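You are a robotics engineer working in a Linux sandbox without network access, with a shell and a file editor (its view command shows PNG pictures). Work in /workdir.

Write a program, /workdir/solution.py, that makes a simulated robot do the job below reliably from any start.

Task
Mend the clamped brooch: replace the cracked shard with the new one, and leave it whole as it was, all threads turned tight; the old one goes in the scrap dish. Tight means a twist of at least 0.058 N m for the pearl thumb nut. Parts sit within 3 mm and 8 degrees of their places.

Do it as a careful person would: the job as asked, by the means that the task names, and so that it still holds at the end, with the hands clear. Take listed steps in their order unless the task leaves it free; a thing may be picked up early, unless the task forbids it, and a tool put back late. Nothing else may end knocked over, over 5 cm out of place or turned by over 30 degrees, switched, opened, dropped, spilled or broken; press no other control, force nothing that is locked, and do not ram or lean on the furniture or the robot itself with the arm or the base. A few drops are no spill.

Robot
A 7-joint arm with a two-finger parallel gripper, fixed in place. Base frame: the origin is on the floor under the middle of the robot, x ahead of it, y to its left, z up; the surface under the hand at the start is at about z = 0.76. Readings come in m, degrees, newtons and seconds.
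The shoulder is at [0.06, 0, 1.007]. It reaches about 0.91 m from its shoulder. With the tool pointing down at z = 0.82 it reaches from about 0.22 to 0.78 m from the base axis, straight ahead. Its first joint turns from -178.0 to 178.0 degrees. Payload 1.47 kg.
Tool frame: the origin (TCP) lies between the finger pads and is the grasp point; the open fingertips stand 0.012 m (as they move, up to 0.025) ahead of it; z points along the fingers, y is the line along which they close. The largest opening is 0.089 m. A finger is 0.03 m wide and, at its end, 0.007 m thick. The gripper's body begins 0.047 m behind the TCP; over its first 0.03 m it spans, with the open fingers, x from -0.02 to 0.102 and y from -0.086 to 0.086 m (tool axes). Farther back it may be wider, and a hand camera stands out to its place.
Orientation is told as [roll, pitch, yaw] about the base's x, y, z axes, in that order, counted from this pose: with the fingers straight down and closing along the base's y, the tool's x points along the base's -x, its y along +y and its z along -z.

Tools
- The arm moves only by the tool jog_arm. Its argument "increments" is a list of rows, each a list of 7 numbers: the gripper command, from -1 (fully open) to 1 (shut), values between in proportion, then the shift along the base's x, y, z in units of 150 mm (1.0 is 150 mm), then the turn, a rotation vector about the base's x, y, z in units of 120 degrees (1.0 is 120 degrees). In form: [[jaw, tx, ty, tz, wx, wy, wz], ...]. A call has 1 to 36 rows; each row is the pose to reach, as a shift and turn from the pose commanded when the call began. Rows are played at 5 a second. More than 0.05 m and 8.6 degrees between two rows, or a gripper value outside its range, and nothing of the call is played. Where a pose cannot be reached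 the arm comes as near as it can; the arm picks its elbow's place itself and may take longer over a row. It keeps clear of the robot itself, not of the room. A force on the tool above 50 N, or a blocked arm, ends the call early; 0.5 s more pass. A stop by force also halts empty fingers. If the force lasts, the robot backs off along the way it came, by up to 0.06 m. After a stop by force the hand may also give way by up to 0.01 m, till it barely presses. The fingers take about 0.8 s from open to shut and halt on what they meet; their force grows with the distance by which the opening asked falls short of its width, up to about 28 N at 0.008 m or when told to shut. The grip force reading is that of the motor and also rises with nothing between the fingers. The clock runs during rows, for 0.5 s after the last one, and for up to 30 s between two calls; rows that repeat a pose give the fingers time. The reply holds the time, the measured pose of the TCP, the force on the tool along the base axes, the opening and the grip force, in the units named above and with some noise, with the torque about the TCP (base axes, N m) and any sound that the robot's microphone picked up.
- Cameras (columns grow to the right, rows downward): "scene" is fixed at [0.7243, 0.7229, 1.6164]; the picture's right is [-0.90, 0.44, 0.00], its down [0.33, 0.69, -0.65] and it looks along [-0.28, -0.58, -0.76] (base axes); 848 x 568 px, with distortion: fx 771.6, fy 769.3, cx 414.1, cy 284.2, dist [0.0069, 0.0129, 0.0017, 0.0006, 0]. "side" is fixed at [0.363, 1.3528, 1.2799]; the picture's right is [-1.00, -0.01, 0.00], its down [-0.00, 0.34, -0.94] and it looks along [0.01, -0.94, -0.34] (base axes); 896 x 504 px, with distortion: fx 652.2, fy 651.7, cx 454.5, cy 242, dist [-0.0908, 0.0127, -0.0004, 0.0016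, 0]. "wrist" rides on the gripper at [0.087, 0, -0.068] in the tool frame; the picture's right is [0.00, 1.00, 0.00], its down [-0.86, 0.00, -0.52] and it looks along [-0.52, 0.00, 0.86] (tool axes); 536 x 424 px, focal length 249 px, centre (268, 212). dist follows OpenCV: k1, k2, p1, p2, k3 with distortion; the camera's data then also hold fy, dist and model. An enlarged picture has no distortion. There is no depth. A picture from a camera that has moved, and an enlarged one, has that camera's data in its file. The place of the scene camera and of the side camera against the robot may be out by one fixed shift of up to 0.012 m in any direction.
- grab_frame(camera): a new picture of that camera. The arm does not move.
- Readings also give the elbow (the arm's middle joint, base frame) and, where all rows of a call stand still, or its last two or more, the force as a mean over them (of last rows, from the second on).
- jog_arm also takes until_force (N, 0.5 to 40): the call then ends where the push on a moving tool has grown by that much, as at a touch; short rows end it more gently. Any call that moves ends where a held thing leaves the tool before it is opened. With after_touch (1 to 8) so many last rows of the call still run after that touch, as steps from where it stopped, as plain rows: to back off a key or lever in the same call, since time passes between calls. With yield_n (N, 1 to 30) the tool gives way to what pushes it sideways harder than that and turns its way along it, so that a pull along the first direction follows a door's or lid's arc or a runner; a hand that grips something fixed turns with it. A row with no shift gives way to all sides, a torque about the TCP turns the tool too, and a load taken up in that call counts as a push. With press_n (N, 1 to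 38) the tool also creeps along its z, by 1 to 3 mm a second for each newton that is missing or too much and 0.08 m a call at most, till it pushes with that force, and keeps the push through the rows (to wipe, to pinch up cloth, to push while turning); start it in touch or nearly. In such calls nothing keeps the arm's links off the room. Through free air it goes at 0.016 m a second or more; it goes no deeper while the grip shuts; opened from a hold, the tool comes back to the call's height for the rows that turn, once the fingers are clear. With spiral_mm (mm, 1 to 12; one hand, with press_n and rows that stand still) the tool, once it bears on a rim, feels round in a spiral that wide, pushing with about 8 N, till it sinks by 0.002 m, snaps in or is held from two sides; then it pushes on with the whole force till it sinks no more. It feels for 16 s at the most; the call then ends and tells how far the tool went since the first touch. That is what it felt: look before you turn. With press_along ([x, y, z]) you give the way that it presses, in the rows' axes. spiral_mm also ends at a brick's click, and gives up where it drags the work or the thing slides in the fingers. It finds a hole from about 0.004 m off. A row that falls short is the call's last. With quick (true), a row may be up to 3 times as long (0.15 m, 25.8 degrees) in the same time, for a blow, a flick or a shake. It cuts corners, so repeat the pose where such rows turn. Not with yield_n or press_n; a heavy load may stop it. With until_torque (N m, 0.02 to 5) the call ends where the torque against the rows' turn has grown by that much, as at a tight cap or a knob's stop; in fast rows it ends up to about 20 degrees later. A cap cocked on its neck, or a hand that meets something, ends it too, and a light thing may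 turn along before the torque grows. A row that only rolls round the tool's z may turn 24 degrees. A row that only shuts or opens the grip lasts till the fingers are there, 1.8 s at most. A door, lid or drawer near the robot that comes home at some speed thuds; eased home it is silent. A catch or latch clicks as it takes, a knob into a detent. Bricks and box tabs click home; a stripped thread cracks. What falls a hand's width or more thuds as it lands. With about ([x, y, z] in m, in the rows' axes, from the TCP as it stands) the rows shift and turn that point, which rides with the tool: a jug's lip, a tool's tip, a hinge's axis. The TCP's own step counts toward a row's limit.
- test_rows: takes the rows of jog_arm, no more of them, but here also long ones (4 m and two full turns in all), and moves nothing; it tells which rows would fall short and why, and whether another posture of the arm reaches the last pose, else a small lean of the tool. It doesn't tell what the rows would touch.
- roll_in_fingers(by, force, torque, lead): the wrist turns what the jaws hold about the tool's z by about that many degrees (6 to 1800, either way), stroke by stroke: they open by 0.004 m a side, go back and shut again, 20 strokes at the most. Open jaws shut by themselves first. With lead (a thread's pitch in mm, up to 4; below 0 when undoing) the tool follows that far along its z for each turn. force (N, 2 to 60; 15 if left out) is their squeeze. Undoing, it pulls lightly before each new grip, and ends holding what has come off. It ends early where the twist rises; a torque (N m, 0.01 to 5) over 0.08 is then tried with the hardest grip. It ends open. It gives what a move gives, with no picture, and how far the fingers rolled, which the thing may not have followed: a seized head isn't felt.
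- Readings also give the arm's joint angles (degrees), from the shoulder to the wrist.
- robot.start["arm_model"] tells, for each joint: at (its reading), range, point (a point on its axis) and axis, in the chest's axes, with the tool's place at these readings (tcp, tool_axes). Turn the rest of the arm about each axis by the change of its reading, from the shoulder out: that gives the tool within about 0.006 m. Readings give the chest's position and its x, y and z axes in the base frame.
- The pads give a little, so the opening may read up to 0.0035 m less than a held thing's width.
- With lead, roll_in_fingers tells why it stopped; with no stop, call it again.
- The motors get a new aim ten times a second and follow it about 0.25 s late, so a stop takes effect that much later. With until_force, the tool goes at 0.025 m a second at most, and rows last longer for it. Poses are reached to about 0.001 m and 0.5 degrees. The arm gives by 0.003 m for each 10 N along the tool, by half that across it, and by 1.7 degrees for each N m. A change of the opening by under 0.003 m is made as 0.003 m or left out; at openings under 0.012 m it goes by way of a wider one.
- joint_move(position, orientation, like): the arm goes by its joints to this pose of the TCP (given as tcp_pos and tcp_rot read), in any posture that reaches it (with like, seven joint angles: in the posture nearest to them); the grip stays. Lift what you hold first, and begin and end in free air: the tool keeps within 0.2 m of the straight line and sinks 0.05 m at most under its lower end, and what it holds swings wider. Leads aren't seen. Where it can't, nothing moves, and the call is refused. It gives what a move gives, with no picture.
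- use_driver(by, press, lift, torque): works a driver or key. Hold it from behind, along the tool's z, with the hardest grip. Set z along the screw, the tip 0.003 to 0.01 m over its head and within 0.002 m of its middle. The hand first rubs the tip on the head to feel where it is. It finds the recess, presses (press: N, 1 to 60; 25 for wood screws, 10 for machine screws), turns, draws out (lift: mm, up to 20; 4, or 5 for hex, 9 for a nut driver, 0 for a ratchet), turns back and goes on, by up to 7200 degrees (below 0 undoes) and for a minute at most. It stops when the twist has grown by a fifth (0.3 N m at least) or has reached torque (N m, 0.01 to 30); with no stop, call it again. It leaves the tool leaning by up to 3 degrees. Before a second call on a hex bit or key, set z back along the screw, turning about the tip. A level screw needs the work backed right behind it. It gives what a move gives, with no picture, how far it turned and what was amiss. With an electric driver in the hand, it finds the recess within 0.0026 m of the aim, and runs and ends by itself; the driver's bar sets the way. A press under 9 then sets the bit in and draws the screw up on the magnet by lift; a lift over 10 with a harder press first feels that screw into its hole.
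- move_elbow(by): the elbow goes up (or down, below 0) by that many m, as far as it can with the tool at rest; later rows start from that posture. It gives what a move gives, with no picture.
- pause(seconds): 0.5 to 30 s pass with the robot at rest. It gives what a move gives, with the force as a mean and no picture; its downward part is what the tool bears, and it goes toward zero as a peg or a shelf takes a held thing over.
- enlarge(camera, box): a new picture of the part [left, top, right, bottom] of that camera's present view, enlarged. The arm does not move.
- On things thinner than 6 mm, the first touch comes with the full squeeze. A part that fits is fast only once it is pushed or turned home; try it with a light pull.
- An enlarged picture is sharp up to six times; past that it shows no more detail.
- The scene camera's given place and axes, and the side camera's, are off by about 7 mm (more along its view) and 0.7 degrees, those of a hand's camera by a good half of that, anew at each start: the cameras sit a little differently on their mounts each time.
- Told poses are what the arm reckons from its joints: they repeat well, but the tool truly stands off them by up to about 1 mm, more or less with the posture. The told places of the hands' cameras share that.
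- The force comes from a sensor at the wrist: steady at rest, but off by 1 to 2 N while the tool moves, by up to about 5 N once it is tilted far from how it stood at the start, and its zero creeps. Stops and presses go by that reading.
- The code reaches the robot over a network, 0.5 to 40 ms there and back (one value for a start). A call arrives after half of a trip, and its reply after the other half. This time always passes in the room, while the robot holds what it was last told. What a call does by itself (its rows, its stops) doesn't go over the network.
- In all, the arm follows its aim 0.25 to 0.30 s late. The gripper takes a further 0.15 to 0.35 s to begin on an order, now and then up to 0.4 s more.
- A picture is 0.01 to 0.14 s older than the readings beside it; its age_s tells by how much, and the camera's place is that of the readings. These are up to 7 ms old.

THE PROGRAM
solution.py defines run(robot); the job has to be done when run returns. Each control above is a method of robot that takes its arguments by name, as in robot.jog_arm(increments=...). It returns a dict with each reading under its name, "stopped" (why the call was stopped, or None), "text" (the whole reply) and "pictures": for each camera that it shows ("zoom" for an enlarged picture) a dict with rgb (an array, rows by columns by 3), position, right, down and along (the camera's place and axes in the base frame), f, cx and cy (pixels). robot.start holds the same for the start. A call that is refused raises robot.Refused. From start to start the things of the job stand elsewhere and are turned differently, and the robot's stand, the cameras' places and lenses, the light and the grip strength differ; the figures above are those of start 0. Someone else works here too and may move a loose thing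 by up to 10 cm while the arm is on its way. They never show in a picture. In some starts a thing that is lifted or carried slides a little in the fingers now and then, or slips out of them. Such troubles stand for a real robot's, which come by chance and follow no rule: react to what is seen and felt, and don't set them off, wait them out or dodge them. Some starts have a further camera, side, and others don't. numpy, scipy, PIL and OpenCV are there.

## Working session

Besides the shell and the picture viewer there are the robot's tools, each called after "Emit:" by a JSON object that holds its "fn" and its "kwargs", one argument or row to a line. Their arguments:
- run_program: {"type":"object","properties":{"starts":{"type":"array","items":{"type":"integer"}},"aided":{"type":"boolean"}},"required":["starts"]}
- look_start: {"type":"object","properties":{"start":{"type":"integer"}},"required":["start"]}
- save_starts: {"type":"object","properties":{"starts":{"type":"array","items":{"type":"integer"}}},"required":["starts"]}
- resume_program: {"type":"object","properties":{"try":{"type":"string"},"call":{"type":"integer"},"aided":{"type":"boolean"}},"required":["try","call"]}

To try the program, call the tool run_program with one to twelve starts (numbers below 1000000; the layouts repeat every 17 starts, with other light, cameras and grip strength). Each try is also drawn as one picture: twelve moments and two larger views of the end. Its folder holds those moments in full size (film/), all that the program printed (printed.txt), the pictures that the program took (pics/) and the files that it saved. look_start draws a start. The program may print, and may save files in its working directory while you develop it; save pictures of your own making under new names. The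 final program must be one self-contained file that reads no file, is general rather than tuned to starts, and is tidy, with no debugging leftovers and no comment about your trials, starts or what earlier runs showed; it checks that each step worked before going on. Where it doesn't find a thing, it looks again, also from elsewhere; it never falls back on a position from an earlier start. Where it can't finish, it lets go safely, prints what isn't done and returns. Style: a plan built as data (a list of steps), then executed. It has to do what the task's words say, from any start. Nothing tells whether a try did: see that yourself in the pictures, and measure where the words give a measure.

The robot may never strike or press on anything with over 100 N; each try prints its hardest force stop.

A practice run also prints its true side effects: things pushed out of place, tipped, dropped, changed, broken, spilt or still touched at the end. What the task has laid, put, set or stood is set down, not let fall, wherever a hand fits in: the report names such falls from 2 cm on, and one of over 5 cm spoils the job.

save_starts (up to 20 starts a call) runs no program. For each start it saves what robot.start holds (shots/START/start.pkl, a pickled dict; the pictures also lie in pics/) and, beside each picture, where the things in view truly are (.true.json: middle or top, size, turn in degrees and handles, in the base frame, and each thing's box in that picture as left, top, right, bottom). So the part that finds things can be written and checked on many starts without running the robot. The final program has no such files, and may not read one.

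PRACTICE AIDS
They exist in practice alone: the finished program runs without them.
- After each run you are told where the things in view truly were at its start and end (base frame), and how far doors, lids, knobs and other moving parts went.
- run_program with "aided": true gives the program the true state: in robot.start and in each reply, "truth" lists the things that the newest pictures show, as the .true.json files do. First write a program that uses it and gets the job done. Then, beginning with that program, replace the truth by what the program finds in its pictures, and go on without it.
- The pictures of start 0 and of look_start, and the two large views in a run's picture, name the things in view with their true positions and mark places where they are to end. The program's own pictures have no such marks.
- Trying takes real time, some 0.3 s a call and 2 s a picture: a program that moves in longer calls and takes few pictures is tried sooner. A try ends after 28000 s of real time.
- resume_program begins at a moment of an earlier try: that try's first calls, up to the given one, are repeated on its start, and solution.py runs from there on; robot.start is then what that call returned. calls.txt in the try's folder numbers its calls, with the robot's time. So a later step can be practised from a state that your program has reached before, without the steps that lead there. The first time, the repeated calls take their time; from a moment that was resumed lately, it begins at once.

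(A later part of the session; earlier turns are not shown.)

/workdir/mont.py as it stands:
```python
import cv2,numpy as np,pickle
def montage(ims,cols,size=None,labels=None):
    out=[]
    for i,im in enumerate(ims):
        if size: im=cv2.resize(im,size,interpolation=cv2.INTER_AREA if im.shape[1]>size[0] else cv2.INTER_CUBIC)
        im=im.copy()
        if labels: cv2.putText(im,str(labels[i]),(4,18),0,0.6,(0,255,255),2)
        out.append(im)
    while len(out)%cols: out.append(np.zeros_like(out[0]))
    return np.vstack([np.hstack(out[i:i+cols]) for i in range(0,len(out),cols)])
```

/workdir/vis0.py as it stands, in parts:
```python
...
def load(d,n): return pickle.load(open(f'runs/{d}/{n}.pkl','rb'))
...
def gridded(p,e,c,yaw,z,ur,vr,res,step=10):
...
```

Emit:
{"fn": "resume_program", "kwargs": {
  "try": "016_start0",
  "call": 295,
  "aided": true
}}

```text
start 0: the program ran to its end; ended at 652 s after 116 calls; force stops 0; side effects: sb nut0 is still touched; picture: runs/019_start0/film.png
truly, at the start (base frame, m): new shard middle [0.352, 0.211, 0.774], turned -79.0 degrees; jewelled spoon middle [0.45, 0.335, 0.798], turned -90.0 degrees; leaf spray middle [0.45, 0.363, 0.806], turned -90.0 degrees; pearl thumb nut middle [0.45, 0.383, 0.811], turned -90.0 degrees; pearl thumb nut middle [0.45, 0.343, 0.811], turned -90.0 degrees; cracked shard middle [0.45, 0.363, 0.793], turned -90.0 degrees; scrap dish top [0.341, 0.446, 0.764], turned -87.0 degrees; wood blank middle [0.55, 0.1, 0.763], turned -87.0 degrees; shard rest middle [0.352, 0.211, 0.765], turned -83.0 degrees; wood blank middle [0.55, 0.21, 0.763], turned -94.0 degrees; sponge middle [0.65, 0.12, 0.776]
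truly, at the end (base frame, m): new shard middle [0.352, 0.211, 0.774], turned -79.0 degrees; jewelled spoon middle [0.45, 0.335, 0.798], turned -90.0 degrees; leaf spray middle [0.45, 0.363, 0.806], turned -91.0 degrees; pearl thumb nut middle [0.45, 0.383, 0.811], turned -42.0 degrees; pearl thumb nut middle [0.52, 0.298, 0.768], turned -60.0 degrees; cracked shard middle [0.45, 0.363, 0.793], turned -90.0 degrees; scrap dish top [0.341, 0.446, 0.764], turned -87.0 degrees; scrap dish middle [0.341, 0.446, 0.768], turned -87.0 degrees; polishing cloth middle [0.61, 0.44, 0.761], its own corners [[0.532, 0.503, 0.761], [0.546, 0.365, 0.761], [0.684, 0.381, 0.761], [0.668, 0.518, 0.761]], 96% lying open; shard rest middle [0.352, 0.211, 0.765], turned -83.0 degrees; wood blank middle [0.55, 0.21, 0.763], turned -94.0 degrees; pliers middle [0.748, 0.418, 0.768], turned -85.0 degrees; wood blank middle [0.55, 0.1, 0.763], turned -87.0 degrees; sponge middle [0.65, 0.12, 0.776]; glue brush middle [0.735, 0.18, 0.765], turned -82.0 degrees; dial middle [0.85, 0.47, 0.808], turned to 0.0 degrees (shut 0.0, open 355.0)
truly, parts that move: dial turns from 0 (shut) to 355 (open) degrees: 0 at the start, 0 to 0 on the way, 0 at the end
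   fine 2 [0.  0.1 0. ] [-0.1, 0.0, -50.2]
0.04 0.0 -50.5 [-1.1, -0.1, 0.3] [-0.17, 0.02, -0.06] stopped in row 2: th False [-7.0]
   fine 0 [-0.1  0.1  0.5] [0.2, 0.3, -49.9]
0.05 -0.02 -51.7 [-0.8, -0.2, 0.5] [-0.09, -0.08, -0.05] stopped in row 2: th False [-9.0]
   fine 0 [0.  0.2 0.5] [0.1, 0.2, -49.8]
0.06 -0.03 -55.7 [-0.3, -0.2, 0.3] [-0.01, -0.05, -0.06] stopped in row 3: th False [-12.0]
   fine 0 [-0.1  0.3  0.5] [0.1, 0.2, -49.9]
0.07 -0.03 -58.5 [-1.0, -0.7, 0.0] [-0.05, -0.05, -0.07] stopped in row 3: th False [-15.0]
   fine 0 [ 0.2 -0.1 -0.1] [0.0, -0.1, -49.8]
0.08 -0.01 -59.5 [0.0, 0.3, 0.3] [-0.08, -0.01, -0.06] stopped in row 3: th False [-16.0]
   fine 3 [-0.2  0.1 -0.4] [-0.1, -0.1, -50.0]
0.1 -0.01 -62.3 [-0.5, -0.2, 0.7] [0.02, -0.05, -0.06] stopped in row 3: th False [-18.0]
   fine 1 [ 0.   0.2 -0.4] [-0.1, 0.0, -49.8]
0.12 0.0 -72.1 [0.2, 0.7, 0.2] [-0.08, -0.02, -0.05] stopped in row 5: th False [-26.0]
   fine 7 [ 0.5 -0.1 -0.4] [0.0, 0.1, -49.7]
0.15 0.02 -83.2 [0.1, 0.5, 0.1] [-0.04, -0.05, -0.06] stopped in row 8: th False [-36.0]
   fine 7 [ 0.3 -0.5 -0.3] [0.0, 0.0, -49.7]
0.2 -0.03 -129.7 [0.3, 0.0, 0.1] [0.01, 0.0, 0.03]  False [-40.0]
   fine 7 [-0.1 -0.4 -0.2] [0.0, -0.1, -49.8]
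0.3 -0.01 -129.5 [0.0, -0.1, 0.2] [-0.04, -0.01, 0.07]  False [-42.0]
   fine 7 [-0.4 -0.1  0. ] [-0.1, 0.0, -89.6]
pull 9.999999999998899e-05 [0.6, 1.4, -3.0]
pull 9.999999999998899e-05 [0.4, 1.3, -5.4]
pull 9.999999999998899e-05 [0.8, 1.6, -8.4]
pull 9.999999999998899e-05 [1.1, 1.7, -11.1]
pull 0.00039999999999995595 [1.0, 1.8, -13.4]
```

```bash
cd /workdir
export OMP_NUM_THREADS=1; cat > t1.py <<'EOF'
from vis0 import *
ims=[]
for s in range(17):
    st=pickle.load(open(f'shots/{s}/start.pkl','rb'))
    T=json.load(open(f'shots/{s}/pics/000_wrist.true.json'))['things']
    b=[t for t in T if t['name']=='leaf spray'][0]
    p=st['pictures']['scene']
    im=gridded(p,np.zeros(6),b['centre'],b['yaw'],0.76,(-400,220),(-220,220),1.6,100)
    ims.append(im)
cv2.imwrite('v/a.png',montage(ims,5,labels=list(range(17))))
EOF
python3 t1.py
```

```text
(no output)
```

View /workdir/v/a.png

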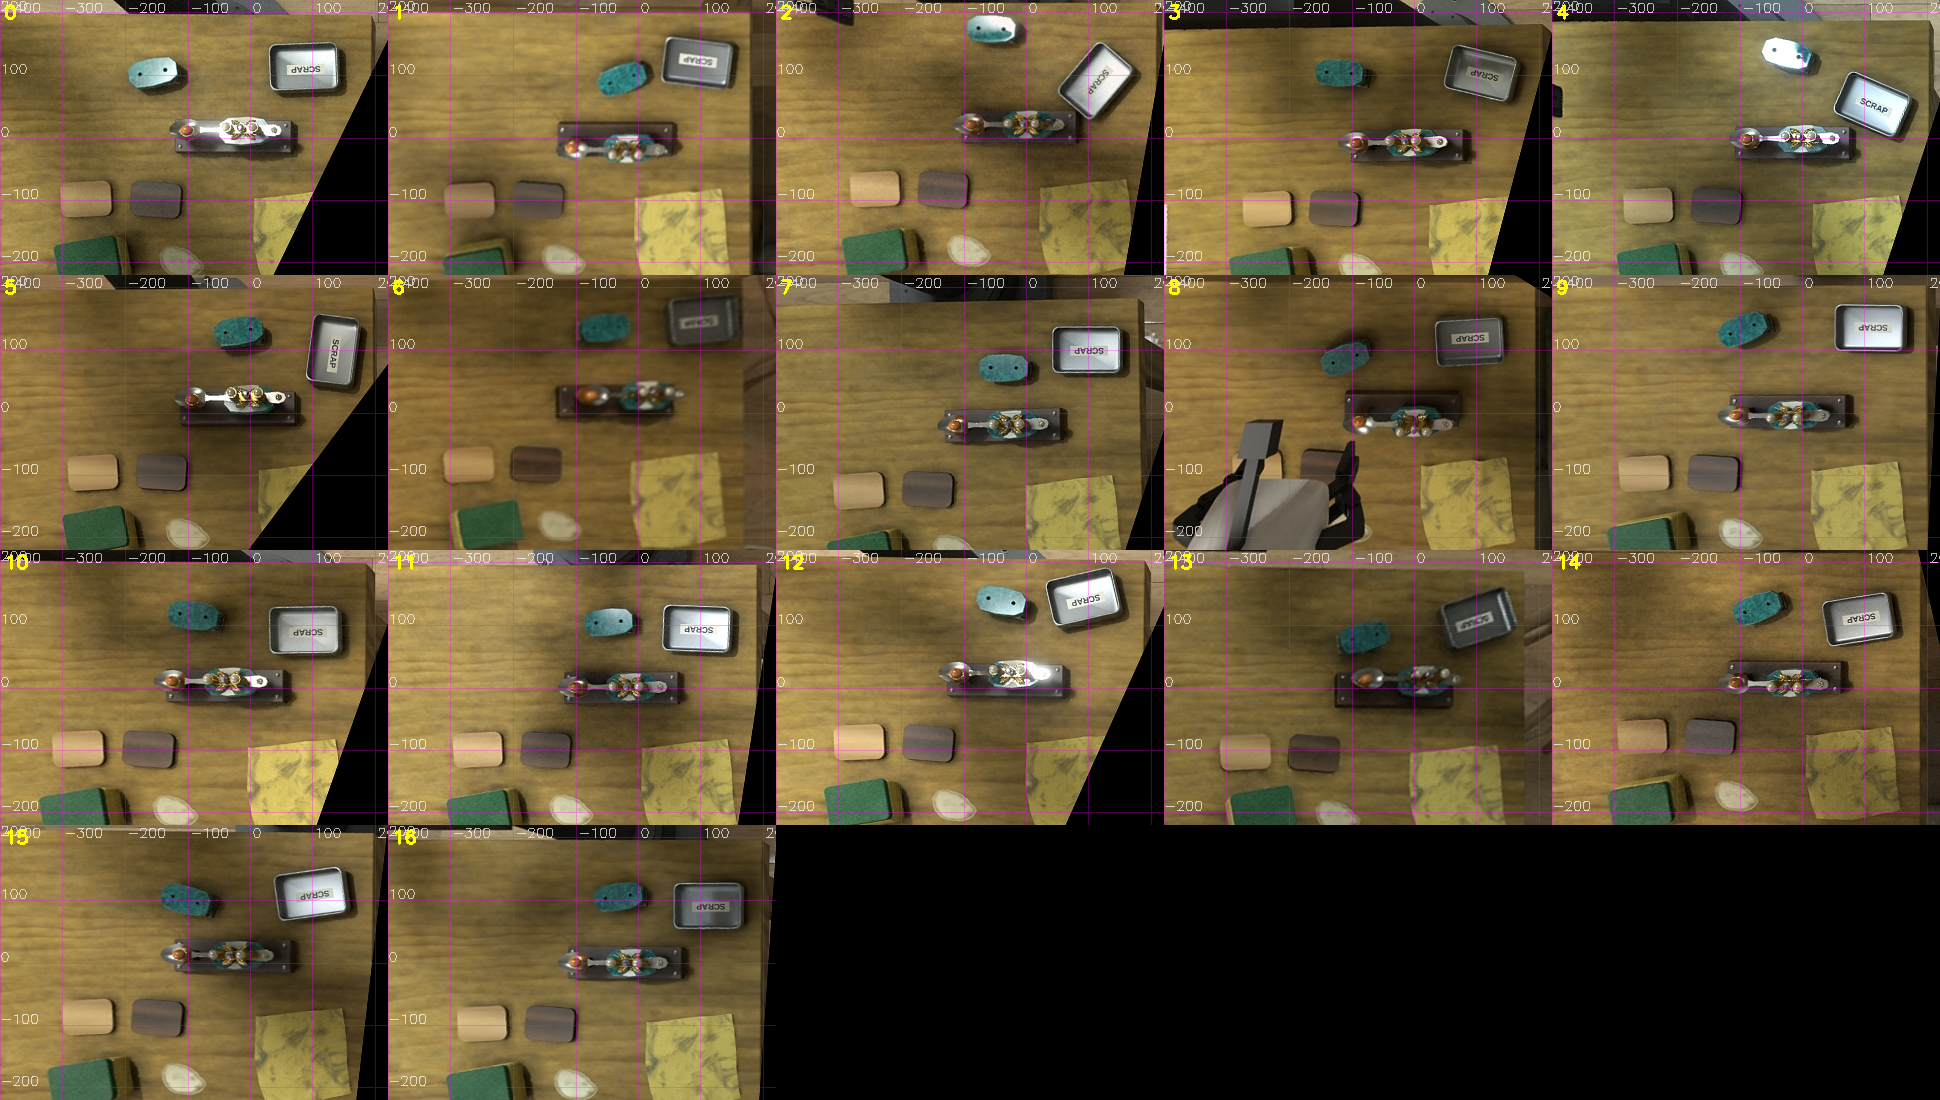

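```bash
cd /workdir && df -h . | tail -1 && cat > aided1.py <<'EOF'
import math, pickle
import numpy as np, cv2
from scipy.spatial.transform import Rotation as Rot
DOWN=np.diag([-1.,1,-1]); UP=np.array([0,0,1.])
LOG=open('log.txt','w')
def log(*a):
    print(*a,file=LOG,flush=True)
def rz(d): return Rot.from_euler('z',d,degrees=True).as_matrix()
def ry(d): return Rot.from_euler('y',d,degrees=True).as_matrix()
def pose(p,R=np.eye(3)):
    T=np.eye(4); T[:3,:3]=R; T[:3,3]=p; return T
def raised(T,h):
    T=T.copy(); T[2,3]+=h; return T
inv=np.linalg.inv
FLIP=np.diag([1.,-1,-1])
def ahead(w): return np.interp(w,[0,.008,.015,.023,.03,.045,.06,.089],[.0245,.0251,.0253,.0254,.0249,.0235,.0211,.0123])
class Slip(Exception): pass
class Arm:
    def __init__(s,robot):
        s.rb=robot; s.r=robot.start; s.gap=0.089; s.aim=s.T; s.n=0
    @property
    def T(s): return pose(s.r['tcp_pos'],Rot.from_euler('xyz',s.r['tcp_rot'],degrees=True).as_matrix()@DOWN)
    def call(s,name,**k):
        r=getattr(s.rb,name)(**k)
        if 'tcp_pos' in r: s.r=r
        if 'sound' in r['text']: log('   SOUND',r['text'].replace('\n','|'))
        return r
    def play(s,rows,**k):
        A=s.aim
        inc=[[float(np.clip(1-2*w/.089,-1,1)),*map(float,(T[:3,3]-A[:3,3])/.15),*map(float,Rot.from_matrix(T[:3,:3]@A[:3,:3].T).as_rotvec(degrees=True)/120)] for T,w in rows]
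        r=s.call('jog_arm',increments=inc,**k); s.gap=rows[-1][1]
        st=r['stopped']
        if not st: s.aim=rows[-1][0]
        elif "row's line" in st:
            s.aim=A.copy(); s.aim[2,3]=s.T[2,3]
        else: s.aim=s.T
        e=s.T[:3,3]-s.aim[:3,3]; w=Rot.from_matrix(s.T[:3,:3]@s.aim[:3,:3].T).as_rotvec(degrees=True)
        log('   jog',r['time'],len(rows),'e',np.round(e*1000,1),np.round(w,1),'F',r['force'],'w',r['width'],r['finger_force'],(st or '')[:90])
        if st and 'left the tool' in st: raise Slip(st)
        return st
    def move(s,T,step=.04,**k):
        A=s.aim; d=T[:3,3]-A[:3,3]; w=Rot.from_matrix(T[:3,:3]@A[:3,:3].T).as_rotvec()
        n=max(1,math.ceil(np.linalg.norm(d)/step),math.ceil(np.degrees(np.linalg.norm(w))/8))
        rows=[(pose(A[:3,3]+d*i/n,Rot.from_rotvec(w*i/n).as_matrix()@A[:3,:3]),s.gap) for i in range(1,n+1)]
        for i in range(0,n,36):
            st=s.play(rows[i:i+36],**k)
            if st: return st
    def travel(s,T,z):
        A=s.aim
        if A[2,3]<z-0.001: s.move(raised(A,z-A[2,3]))
        s.move(raised(T,max(0,z-T[2,3])))
        if T[2,3]<z: s.move(T)
    def settle(s,T,tol=.0003):
        for i in range(4):
            if np.linalg.norm((s.T-T)[:2,3])<=tol: break
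            s.play([(raised(T,.002),s.gap),(T,s.gap)])
    def grip(s,w): s.play([(s.aim,w)])
    def lower(s,d,f=2): return s.move(raised(s.aim,-d),step=.001,until_force=f)
    def look(s,P,half,tag):
        T=s.T; R=T[:3,:3]; d=R.T@(np.array(P)-T[:3,3])-[.087,0,-.068]
        z=d@[-.517,0,.856]; u=268+249*d[1]/z; v=212+249*(d@[-.856,0,-.517])/z; h=half*249/z
        if half>0.3: r=s.call('grab_frame',camera='wrist'); p=r['pictures']['wrist']
        else:
            h=min(h,212); u=np.clip(u,h*1.264,536-h*1.264); v=np.clip(v,h,424-h)
            r=s.call('enlarge',camera='wrist',box=[int(u-h*1.264),int(v-h),int(u+h*1.264),int(v+h)]); p=r['pictures']['zoom']
        p=dict(p,T=T,gap=s.r['width'],truth=r.get('truth'),time=s.r['time'],has_tcp='tcp_pos' in r)
        s.n+=1; pickle.dump(p,open(f'{s.n:03d}_{tag}.pkl','wb'))
        log('LOOK',s.n,tag,[(t['name'][:9],t.get('centre'),t.get('yaw'),t.get('tilt')) for t in r['truth'] if any(k in t['name'] for k in('nut','shard','spray','spoon','dish'))])
        return r['truth']
TABLE=.76
def grasp(tips,gap,x=0.,tilt=0.):
    R=FLIP@ry(tilt)
    return pose(np.array([x,0,tips])-R@[-.015 if tilt else 0,0,ahead(gap)],R)
PARTS={
 'nutA':dict(name='pearl thumb nut',seat=(.02,.043),G=grasp(.0028,.015,.008),open=.023,w=.0147,half=.025,mid=(0,0,.008),park=(-.04,-.085)),
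 'nutB':dict(name='pearl thumb nut',seat=(-.02,.043),G=grasp(.0028,.015,-.008),open=.023,w=.0147,half=.025,mid=(0,0,.008),park=(-.075,-.085)),
 'spray':dict(name='leaf spray',seat=(0,.040),G=grasp(.0035,.015),open=.02,w=.012,half=.04,mid=(0,0,.0063),park=(-.25,.085)),
 'spoon':dict(name='jewelled spoon',seat=(0,.037),G=grasp(-.003,.008,-.057,14),open=.018,w=.0067,half=.075,mid=(-.0275,0,.001),park=(-.25,0)),
 'old':dict(name='cracked shard',seat=(0,.030),G=grasp(.0005,.044),open=.06,w=.044,half=.05,mid=(0,0,.0035)),
 'new':dict(name='new shard',seat=(0,.030),G=grasp(.0005,.044),open=.06,w=.044,half=.05,mid=(0,0,.0035)),
}
def run(robot):
    a=Arm(robot)
    def find(tr,name,near=None):
        L=[t for t in tr if t['name']==name and 'centre' in t] or [t for t in tr if t['name']==name]
        if near is not None: L.sort(key=lambda t:np.linalg.norm(np.array(t.get('centre',t.get('top')))-near))
        return L[0] if L else None
    def tpose(tr,k,near):
        P=PARTS[k]; t=find(tr,P['name'],near[:3,3])
        if t is None: return None
        R=rz(t['yaw']+180)
        if k.startswith('nut'): R=B[:3,:3]
        if k=='spoon' and t['centre'][2]<TABLE+.01: R=R@ry(2.1)
        return pose(np.array(t['centre'])-R@P['mid'],R)
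    t=find(robot.start['truth'],'leaf spray'); B=pose([*t['centre'][:2],TABLE],rz(t['yaw']+180))
    def at(u,v,z,yaw=0): return B@pose([u,v,z],rz(yaw)@FLIP)
    def pt(u,v,z): return (B@[u,v,z,1])[:3]
    T=at(-.1,0,.26); az=np.degrees(np.arctan2(T[1,3],T[0,3]))
    a.call('joint_move',position=T[:3,3].tolist(),orientation=Rot.from_matrix(T[:3,:3]@DOWN).as_euler('xyz',degrees=True).tolist(),like=[float(az),20,0,100,0,60,0]); a.aim=T
    tr=a.look(pt(0,0,0),1,'over')
    where={'new':tpose(tr,'new',B)}; t=find(tr,'scrap dish'); dish=np.array(t.get('centre',t.get('top')))
    a.move(at(-.28,.03,.22)); a.look(pt(0,0,0),1,'over2')
    a.grip(0); a.travel(at(-.05,-.085,.033),TABLE+.1); a.lower(.015); log('TABLE',a.T[2,3]-.0245); a.move(raised(a.aim,.1)); a.grip(.089)
    for i,(yaw,x,z) in enumerate(((-70,-.03,.12),(0,-.06,.12),(70,-.03,.12),(0,0,.10),(0,.02,.16))):
        a.move(at(-.015,0,z,yaw)@pose([x,0,0])); a.look(pt(-.02,0,.03),.08,f'cal{i}')
    def seat(k): return B@pose([PARTS[k]['seat'][0],0,PARTS[k]['seat'][1]])
    SAFE=TABLE+.098
    def inhand(k,tag):
        P=PARTS[k]; X=a.T@inv(P['G']); tr=a.look((X@[0,0,.003,1])[:3],P['half'],tag+'_'+k)
        Y=tpose(tr,k,X); log('INHAND',k,np.round((inv(X)@Y)[:3,3]*1000,1),np.round(Rot.from_matrix((inv(X)@Y)[:3,:3]).as_rotvec(degrees=True),1))
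        return X,Y
    def pick(k,X,look=True):
        P=PARTS[k]
        a.travel(raised(X@P['G'],.035),SAFE); a.grip(.075)
        for i in range(4):
            tr=a.look((X@[*P['mid'],1])[:3],P['half']+.01,'pre_'+k)
            Y=tpose(tr,k,X)
            if Y is None:
                a.move(raised(a.aim,.15)); Y=tpose(a.look(X[:3,3],1,'search_'+k),k,X)
            d=np.linalg.norm(Y[:3,3]-X[:3,3])
            if d<.0015 and not look: break
            X=Y
            if d<.005: break
            log('MOVED',k,d); print('moved',k,d)
            a.travel(raised(X@P['G'],.035),SAFE)
        a.grip(P['open']); T=raised(X@P['G'],.012); a.move(T); a.settle(T)
        if a.lower(.012):
            log('early touch',a.T[2,3]-T[2,3]+.012); a.move(raised(a.aim,.001))
        a.grip(0); log('GRIP',k,a.r['width'],a.r['finger_force'],a.r['force'])
        inhand(k,'grip')
        a.move(raised(a.aim,.024),step=.003)
        inhand(k,'lift')
    def put(k,X,opening=None):
        P=PARTS[k]; T=raised(X@P['G'],.008)
        a.travel(raised(T,.02),SAFE); inhand(k,'down'); a.move(T)
        st=a.lower(.014); log('PUT',k,a.T[2,3]-T[2,3]+.008,st)
        X=a.T@inv(P['G'])
        a.grip(opening or P['open']); a.move(raised(a.aim,.035))
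        tr=a.look((X@[*P['mid'],1])[:3],P['half']+.01,'put_'+k)
        where[k]=X
    def park(k):
        u,v=PARTS[k]['park']; put(k,B@(pose([u,v,.002],ry(2.1)) if k=='spoon' else pose([u,v,0])))
    def nutpose(k,ang,h): return seat(k)@pose([0,0,h],rz(ang))@PARTS[k]['G']
    def stroke(k,sgn,h):
        return [(nutpose(k,-40*sgn,h),0)]+[(nutpose(k,sgn*(20*j-40),h),0) for j in range(1,5)]
    def back(k,sgn,h):
        return [(nutpose(k,40*sgn,h),.021)]+[(nutpose(k,sgn*(40-20*j),h),.021) for j in range(1,5)]
    STEP=.0007*79/360
    def unscrew(k):
        a.travel(nutpose(k,-40,.025),SAFE); a.grip(.021); a.settle(a.aim)
        log('over nut',a.lower(.025,3))
        for ang in (-40,40):
            a.move(nutpose(k,ang,0)); a.grip(0); log('FEEL',k,ang,np.round((inv(nutpose(k,ang,0))@a.T)[:3,3]*1000,2),a.r['force']); a.grip(.021)
        a.move(nutpose(k,-40,0))
        n=0
        while n<24:
            a.play(sum((stroke(k,1,(n+i)*STEP)+back(k,1,(n+i+1)*STEP) for i in range(3)),[]),quick=True); n+=3
        while n<36:
            a.play(stroke(k,1,n*STEP),quick=True); n+=1
            z=a.T[2,3]; T=a.aim; a.play([(raised(T,.002),0)]*3); log('pull',n,a.T[2,3]-z,a.r['force'])
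            if a.T[2,3]-z>.0013 and a.r['force'][2]>-2: break
            a.play([(T,0)]+back(k,1,n*STEP),quick=True)
        a.move(raised(a.aim,.015),step=.003); inhand(k,'lift')
    def fit(k):
        P=PARTS[k]; S=seat(k); top=TABLE+.050
        if k.startswith('nut'): S=S@pose([0,0,.0043],rz(40))
        h=top+.004-S[2,3]
        a.travel(raised(S@P['G'],h),SAFE)
        X,Y=inhand(k,'hover')
        G=P['G']
        if k=='new':
            D=inv(X)@Y; G=inv(pose([D[0,3],D[1,3],0],rz(Rot.from_matrix(D[:3,:3]).as_rotvec(degrees=True)[2])))@G
        for dx,dy in ((0,0),(1,0),(-1,0),(0,1),(0,-1)):
            T=raised(S@pose([dx/1000,dy/1000,0])@G,h); a.move(T); a.settle(T)
            st=a.lower(h+.003,3); dz=a.T[2,3]-T[2,3]+h
            log('FIT',k,dx,dy,round(dz*1000,1),a.r['force'],np.round((a.T-T)[:2,3]*1000,1))
            if dz<.0015: break
            print('retry',k,dz); a.move(T)
        if k.startswith('nut'): return dz
        a.grip(P['open']); a.move(raised(a.aim,.035)); a.grip(.075)
        a.look(S[:3,3],P['half']+.01,'on_'+k)
    def tighten(k,h):
        n=0
        while n<24:
            st=a.play(sum((stroke(k,-1,h-(n+i)*STEP)+back(k,-1,h-(n+i+1)*STEP) for i in range(3)),[]),quick=True); n+=3
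        while n<34:
            hh=max(0,h-n*STEP); a.grip(0)
            st=a.play([(nutpose(k,40-5*j,hh),0) for j in range(1,17)],until_torque=.11); n+=1
            ang=Rot.from_matrix((inv(B)@a.T)[:3,:3]@FLIP).as_rotvec(degrees=True)[2]
            log('TIGHT',k,n,round(ang,1),st)
            a.grip(.021); a.move(nutpose(k,40,hh))
            if st: break
        a.grip(0); st=a.play([(nutpose(k,40-5*j,hh),0) for j in range(1,17)],until_torque=.08)
        log('CHECK',k,round(Rot.from_matrix((inv(B)@a.T)[:3,:3]@FLIP).as_rotvec(degrees=True)[2],1),st)
        a.grip(.021); a.move(raised(a.aim,.03)); a.look(seat(k)[:3,3],.04,'on_'+k)
    try:
        for k in('nutA','nutB'): unscrew(k); park(k)
        for k in('spray','spoon'): pick(k,seat(k),False); park(k)
        a.travel(pose([*dish[:2],TABLE+.16],B[:3,:3]@FLIP)@pose([-.05,0,0]),SAFE); a.grip(.089); t=find(a.look(dish,.1,'dish'),'scrap dish')
        pick('old',seat('old'),False)
        for i in range(3):
            yaw=(t['yaw']+180-Rot.from_matrix(B[:3,:3]).as_rotvec(degrees=True)[2]+90)%180-90
            D=pose([*t.get('centre',t.get('top'))[:2],TABLE+.004],B[:3,:3]@rz(yaw))
            a.travel(raised(D@PARTS['old']['G'],.08)@pose([-.09,0,0]),SAFE); t2=find(a.look(D[:3,3],.09,'dish_held'),'scrap dish')
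            if t2==t: break
            print('dish',t,t2); t=t2
        put('old',D,.05)
        a.travel(raised(seat('old')@PARTS['old']['G'],.035),SAFE); a.look(pt(0,0,.03),.05,'bare')
        for k in('new','spoon','spray'): pick(k,where[k],k=='new'); fit(k)
        for k in('nutB','nutA'): pick(k,where[k],False); dz=fit(k); tighten(k,.0043+dz)
    except Slip as e:
        print('SLIP',k,a.r['time'],e); a.look(a.T[:3,3],1,'slip'); a.move(raised(a.aim,.06)); a.grip(.089); a.look(a.T[:3,3],1,'slip2'); return
    a.move(at(-.04,0,.15)); a.grip(.089); a.look(pt(-.02,0,.03),.09,'end')
EOF
cp aided1.py solution.py
```

```text
/dev/vda        252G  1.7G   80G   3% /
```

Emit:
{"fn": "run_program", "kwargs": {
  "starts": [0,4,11,13],
  "aided": true
}}

```text
start 0: the program ran to its end; ended at 737 s after 366 calls; force stops 0; side effects: none; picture: runs/020_start0/film.png
truly, at the start (base frame, m): new shard middle [0.352, 0.211, 0.774], turned -79.0 degrees; jewelled spoon middle [0.45, 0.335, 0.798], turned -90.0 degrees; leaf spray middle [0.45, 0.363, 0.806], turned -90.0 degrees; pearl thumb nut middle [0.45, 0.383, 0.811], turned -90.0 degrees; pearl thumb nut middle [0.45, 0.343, 0.811], turned -90.0 degrees; cracked shard middle [0.45, 0.363, 0.793], turned -90.0 degrees; scrap dish top [0.341, 0.446, 0.764], turned -87.0 degrees; wood blank middle [0.55, 0.1, 0.763], turned -87.0 degrees; shard rest middle [0.352, 0.211, 0.765], turned -83.0 degrees; wood blank middle [0.55, 0.21, 0.763], turned -94.0 degrees; sponge middle [0.65, 0.12, 0.776]
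truly, at the end (base frame, m): new shard middle [0.451, 0.363, 0.793], turned -90.0 degrees; jewelled spoon middle [0.451, 0.336, 0.798], turned -90.0 degrees; leaf spray middle [0.45, 0.362, 0.806], turned -90.0 degrees; pearl thumb nut middle [0.45, 0.383, 0.811], turned 115.0 degrees; pearl thumb nut middle [0.45, 0.343, 0.811], turned -37.0 degrees; cracked shard middle [0.341, 0.446, 0.767], turned -88.0 degrees; scrap dish top [0.341, 0.446, 0.764], turned -87.0 degrees; shard rest middle [0.352, 0.211, 0.765], turned -83.0 degrees; wood blank middle [0.55, 0.21, 0.763], turned -94.0 degrees; scrap dish middle [0.341, 0.446, 0.768], turned -87.0 degrees; polishing cloth middle [0.61, 0.44, 0.761], its own corners [[0.532, 0.503, 0.761], [0.546, 0.365, 0.761], [0.684, 0.381, 0.761], [0.668, 0.518, 0.761]], 96% lying open; wood blank middle [0.55, 0.1, 0.763], turned -87.0 degrees; sponge middle [0.65, 0.12, 0.776]; pliers middle [0.748, 0.418, 0.768], turned -85.0 degrees; glue brush middle [0.735, 0.18, 0.765], turned -82.0 degrees; magnifying glass middle [0.84, 0.23, 0.769], turned -86.0 degrees
truly, parts that move: cement box flap turns from 0 (shut) to 150 (open) degrees: -0 at the start, -0 to -0 on the way, -0 at the end; dial turns from 0 (shut) to 355 (open) degrees: 0 at the start, 0 to 0 on the way, 0 at the end
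retry spray 0.0027999999999999137
retry spray 0.009099999999999886

start 4: the program ran to its end; ended at 719 s after 348 calls; force stops 0; side effects: none; picture: runs/020_start4/film.png
truly, at the start (base frame, m): new shard middle [0.261, 0.428, 0.774], turned -107.0 degrees; jewelled spoon middle [0.4, 0.435, 0.798], turned -90.0 degrees; leaf spray middle [0.4, 0.463, 0.806], turned -90.0 degrees; pearl thumb nut middle [0.4, 0.483, 0.811], turned -90.0 degrees; pearl thumb nut middle [0.4, 0.443, 0.811], turned -90.0 degrees; cracked shard middle [0.4, 0.463, 0.793], turned -90.0 degrees; scrap dish top [0.34, 0.562, 0.764], turned 67.0 degrees; wood blank middle [0.5, 0.31, 0.763], turned -94.0 degrees; wood blank middle [0.5, 0.2, 0.763], turned -87.0 degrees; sponge middle [0.6, 0.22, 0.776]; shard rest middle [0.261, 0.428, 0.765], turned -111.0 degrees; glue brush middle [0.685, 0.28, 0.765], turned -82.0 degrees; polishing cloth middle [0.56, 0.54, 0.761], its own corners [[0.482, 0.603, 0.761], [0.496, 0.465, 0.761], [0.634, 0.481, 0.761], [0.618, 0.618, 0.761]], 96% lying open; scrap dish middle [0.34, 0.562, 0.768], turned 67.0 degrees
truly, at the end (base frame, m): new shard middle [0.4, 0.463, 0.793], turned -90.0 degrees; jewelled spoon middle [0.4, 0.436, 0.798], turned -90.0 degrees; leaf spray middle [0.4, 0.463, 0.806], turned -90.0 degrees; pearl thumb nut middle [0.4, 0.483, 0.811], turned -39.0 degrees; pearl thumb nut middle [0.4, 0.443, 0.811], turned -40.0 degrees; cracked shard middle [0.34, 0.563, 0.767], turned -115.0 degrees; scrap dish top [0.34, 0.562, 0.764], turned 67.0 degrees; shard rest middle [0.261, 0.428, 0.765], turned -111.0 degrees; scrap dish middle [0.34, 0.562, 0.768], turned 67.0 degrees; wood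 blank middle [0.5, 0.31, 0.763], turned -94.0 degrees; polishing cloth middle [0.56, 0.54, 0.761], its own corners [[0.482, 0.603, 0.761], [0.496, 0.465, 0.761], [0.634, 0.481, 0.761], [0.618, 0.618, 0.761]], 96% lying open; wood blank middle [0.5, 0.2, 0.763], turned -87.0 degrees; sponge middle [0.6, 0.22, 0.776]; pliers middle [0.698, 0.518, 0.768], turned -85.0 degrees; glue brush middle [0.685, 0.28, 0.765], turned -82.0 degrees; magnifying glass middle [0.79, 0.33, 0.769], turned -86.0 degrees
truly, parts that move: cement box flap turns from 0 (shut) to 150 (open) degrees: -0 at the start, -0 to -0 on the way, -0 at the end; dial turns from 0 (shut) to 355 (open) degrees: 0 at the start, 0 to 0 on the way, 0 at the end

start 11: the program ran to its end; ended at 792 s after 415 calls; force stops 0; side effects: none; picture: runs/020_start11/film.png
truly, at the start (base frame, m): new shard middle [0.54, -0.02, 0.774], turned -131.0 degrees; jewelled spoon middle [0.626, -0.081, 0.798], turned -135.0 degrees; leaf spray middle [0.646, -0.062, 0.806], turned -135.0 degrees; pearl thumb nut middle [0.66, -0.047, 0.811], turned -135.0 degrees; pearl thumb nut middle [0.631, -0.076, 0.811], turned -135.0 degrees; cracked shard middle [0.646, -0.062, 0.793], turned -135.0 degrees; scrap dish top [0.646, 0.071, 0.764], turned -137.0 degrees; shard rest middle [0.54, -0.02, 0.765], turned -135.0 degrees; wood blank middle [0.53, -0.318, 0.763], turned -132.0 degrees; wood blank middle [0.608, -0.24, 0.763], turned -139.0 degrees
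truly, at the end (base frame, m): new shard middle [0.645, -0.062, 0.793], turned -135.0 degrees; jewelled spoon middle [0.626, -0.081, 0.798], turned -135.0 degrees; leaf spray middle [0.646, -0.062, 0.806], turned -135.0 degrees; pearl thumb nut middle [0.66, -0.047, 0.811], turned -43.0 degrees; pearl thumb nut middle [0.631, -0.076, 0.811], turned -12.0 degrees; cracked shard middle [0.647, 0.072, 0.767], turned -138.0 degrees; scrap dish top [0.646, 0.071, 0.764], turned -137.0 degrees; shard rest middle [0.54, -0.02, 0.765], turned -135.0 degrees; wood blank middle [0.608, -0.24, 0.763], turned -139.0 degrees; scrap dish middle [0.646, 0.071, 0.768], turned -137.0 degrees; polishing cloth middle [0.813, -0.12, 0.761], its own corners [[0.802, -0.021, 0.761], [0.715, -0.128, 0.761], [0.824, -0.214, 0.761], [0.91, -0.106, 0.761]], 96% lying open; wood blank middle [0.53, -0.318, 0.763], turned -132.0 degrees; sponge middle [0.615, -0.375, 0.776]; pliers middle [0.895, -0.233, 0.768], turned -130.0 degrees; glue brush middle [0.718, -0.392, 0.765], turned -127.0 degrees; magnifying glass middle [0.827, -0.431, 0.769], turned -131.0 degrees
truly, parts that move: cement box flap turns from 0 (shut) to 150 (open) degrees: -0 at the start, -0 to -0 on the way, -0 at the end; dial turns from 0 (shut) to 355 (open) degrees: 0 at the start, 0 to 0 on the way, 0 at the end
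retry spoon 0.011416748836477475
retry spoon 0.010916748836477419
retry spoon 0.010716748836477441
retry spray 0.008899999999999908
retry spray 0.009399999999999853
retry spray 0.008299999999999863

start 13: the program ran to its end; ended at 749 s after 383 calls; force stops 0; side effects: none; picture: runs/020_start13/film.png
truly, at the start (base frame, m): new shard middle [0.372, 0.333, 0.774], turned -78.0 degrees; jewelled spoon middle [0.45, 0.385, 0.798], turned -90.0 degrees; leaf spray middle [0.45, 0.413, 0.806], turned -90.0 degrees; pearl thumb nut middle [0.45, 0.433, 0.811], turned -90.0 degrees; pearl thumb nut middle [0.45, 0.393, 0.811], turned -90.0 degrees; cracked shard middle [0.45, 0.413, 0.793], turned -90.0 degrees; scrap dish top [0.338, 0.515, 0.764], turned -72.0 degrees; shard rest middle [0.372, 0.333, 0.765], turned -82.0 degrees; scrap dish middle [0.338, 0.515, 0.768], turned -72.0 degrees; wood blank middle [0.55, 0.26, 0.763], turned -94.0 degrees; polishing cloth middle [0.61, 0.49, 0.761], its own corners [[0.532, 0.553, 0.761], [0.546, 0.415, 0.761], [0.684, 0.431, 0.761], [0.668, 0.568, 0.761]], 96% lying open
truly, at the end (base frame, m): new shard middle [0.45, 0.413, 0.793], turned -90.0 degrees; jewelled spoon middle [0.45, 0.386, 0.798], turned -90.0 degrees; leaf spray middle [0.45, 0.412, 0.806], turned -90.0 degrees; pearl thumb nut middle [0.45, 0.433, 0.811], turned 47.0 degrees; pearl thumb nut middle [0.45, 0.393, 0.811], turned -39.0 degrees; cracked shard middle [0.338, 0.515, 0.767], turned -74.0 degrees; scrap dish top [0.338, 0.515, 0.764], turned -72.0 degrees; shard rest middle [0.372, 0.333, 0.765], turned -82.0 degrees; wood blank middle [0.55, 0.26, 0.763], turned -94.0 degrees; scrap dish middle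 [0.338, 0.515, 0.768], turned -72.0 degrees; polishing cloth middle [0.61, 0.49, 0.761], its own corners [[0.532, 0.553, 0.761], [0.546, 0.415, 0.761], [0.684, 0.431, 0.761], [0.668, 0.568, 0.761]], 96% lying open; wood blank middle [0.55, 0.15, 0.763], turned -87.0 degrees; sponge middle [0.65, 0.17, 0.776]; pliers middle [0.748, 0.468, 0.768], turned -85.0 degrees; glue brush middle [0.735, 0.23, 0.765], turned -82.0 degrees; magnifying glass middle [0.84, 0.28, 0.769], turned -86.0 degrees
truly, parts that move: cement box flap turns from 0 (shut) to 150 (open) degrees: -0 at the start, -0 to -0 on the way, -0 at the end; dial turns from 0 (shut) to 355 (open) degrees: 0 at the start, 0 to 0 on the way, 0 at the end
retry spray 0.008799999999999919
retry spray 0.009299999999999864
```

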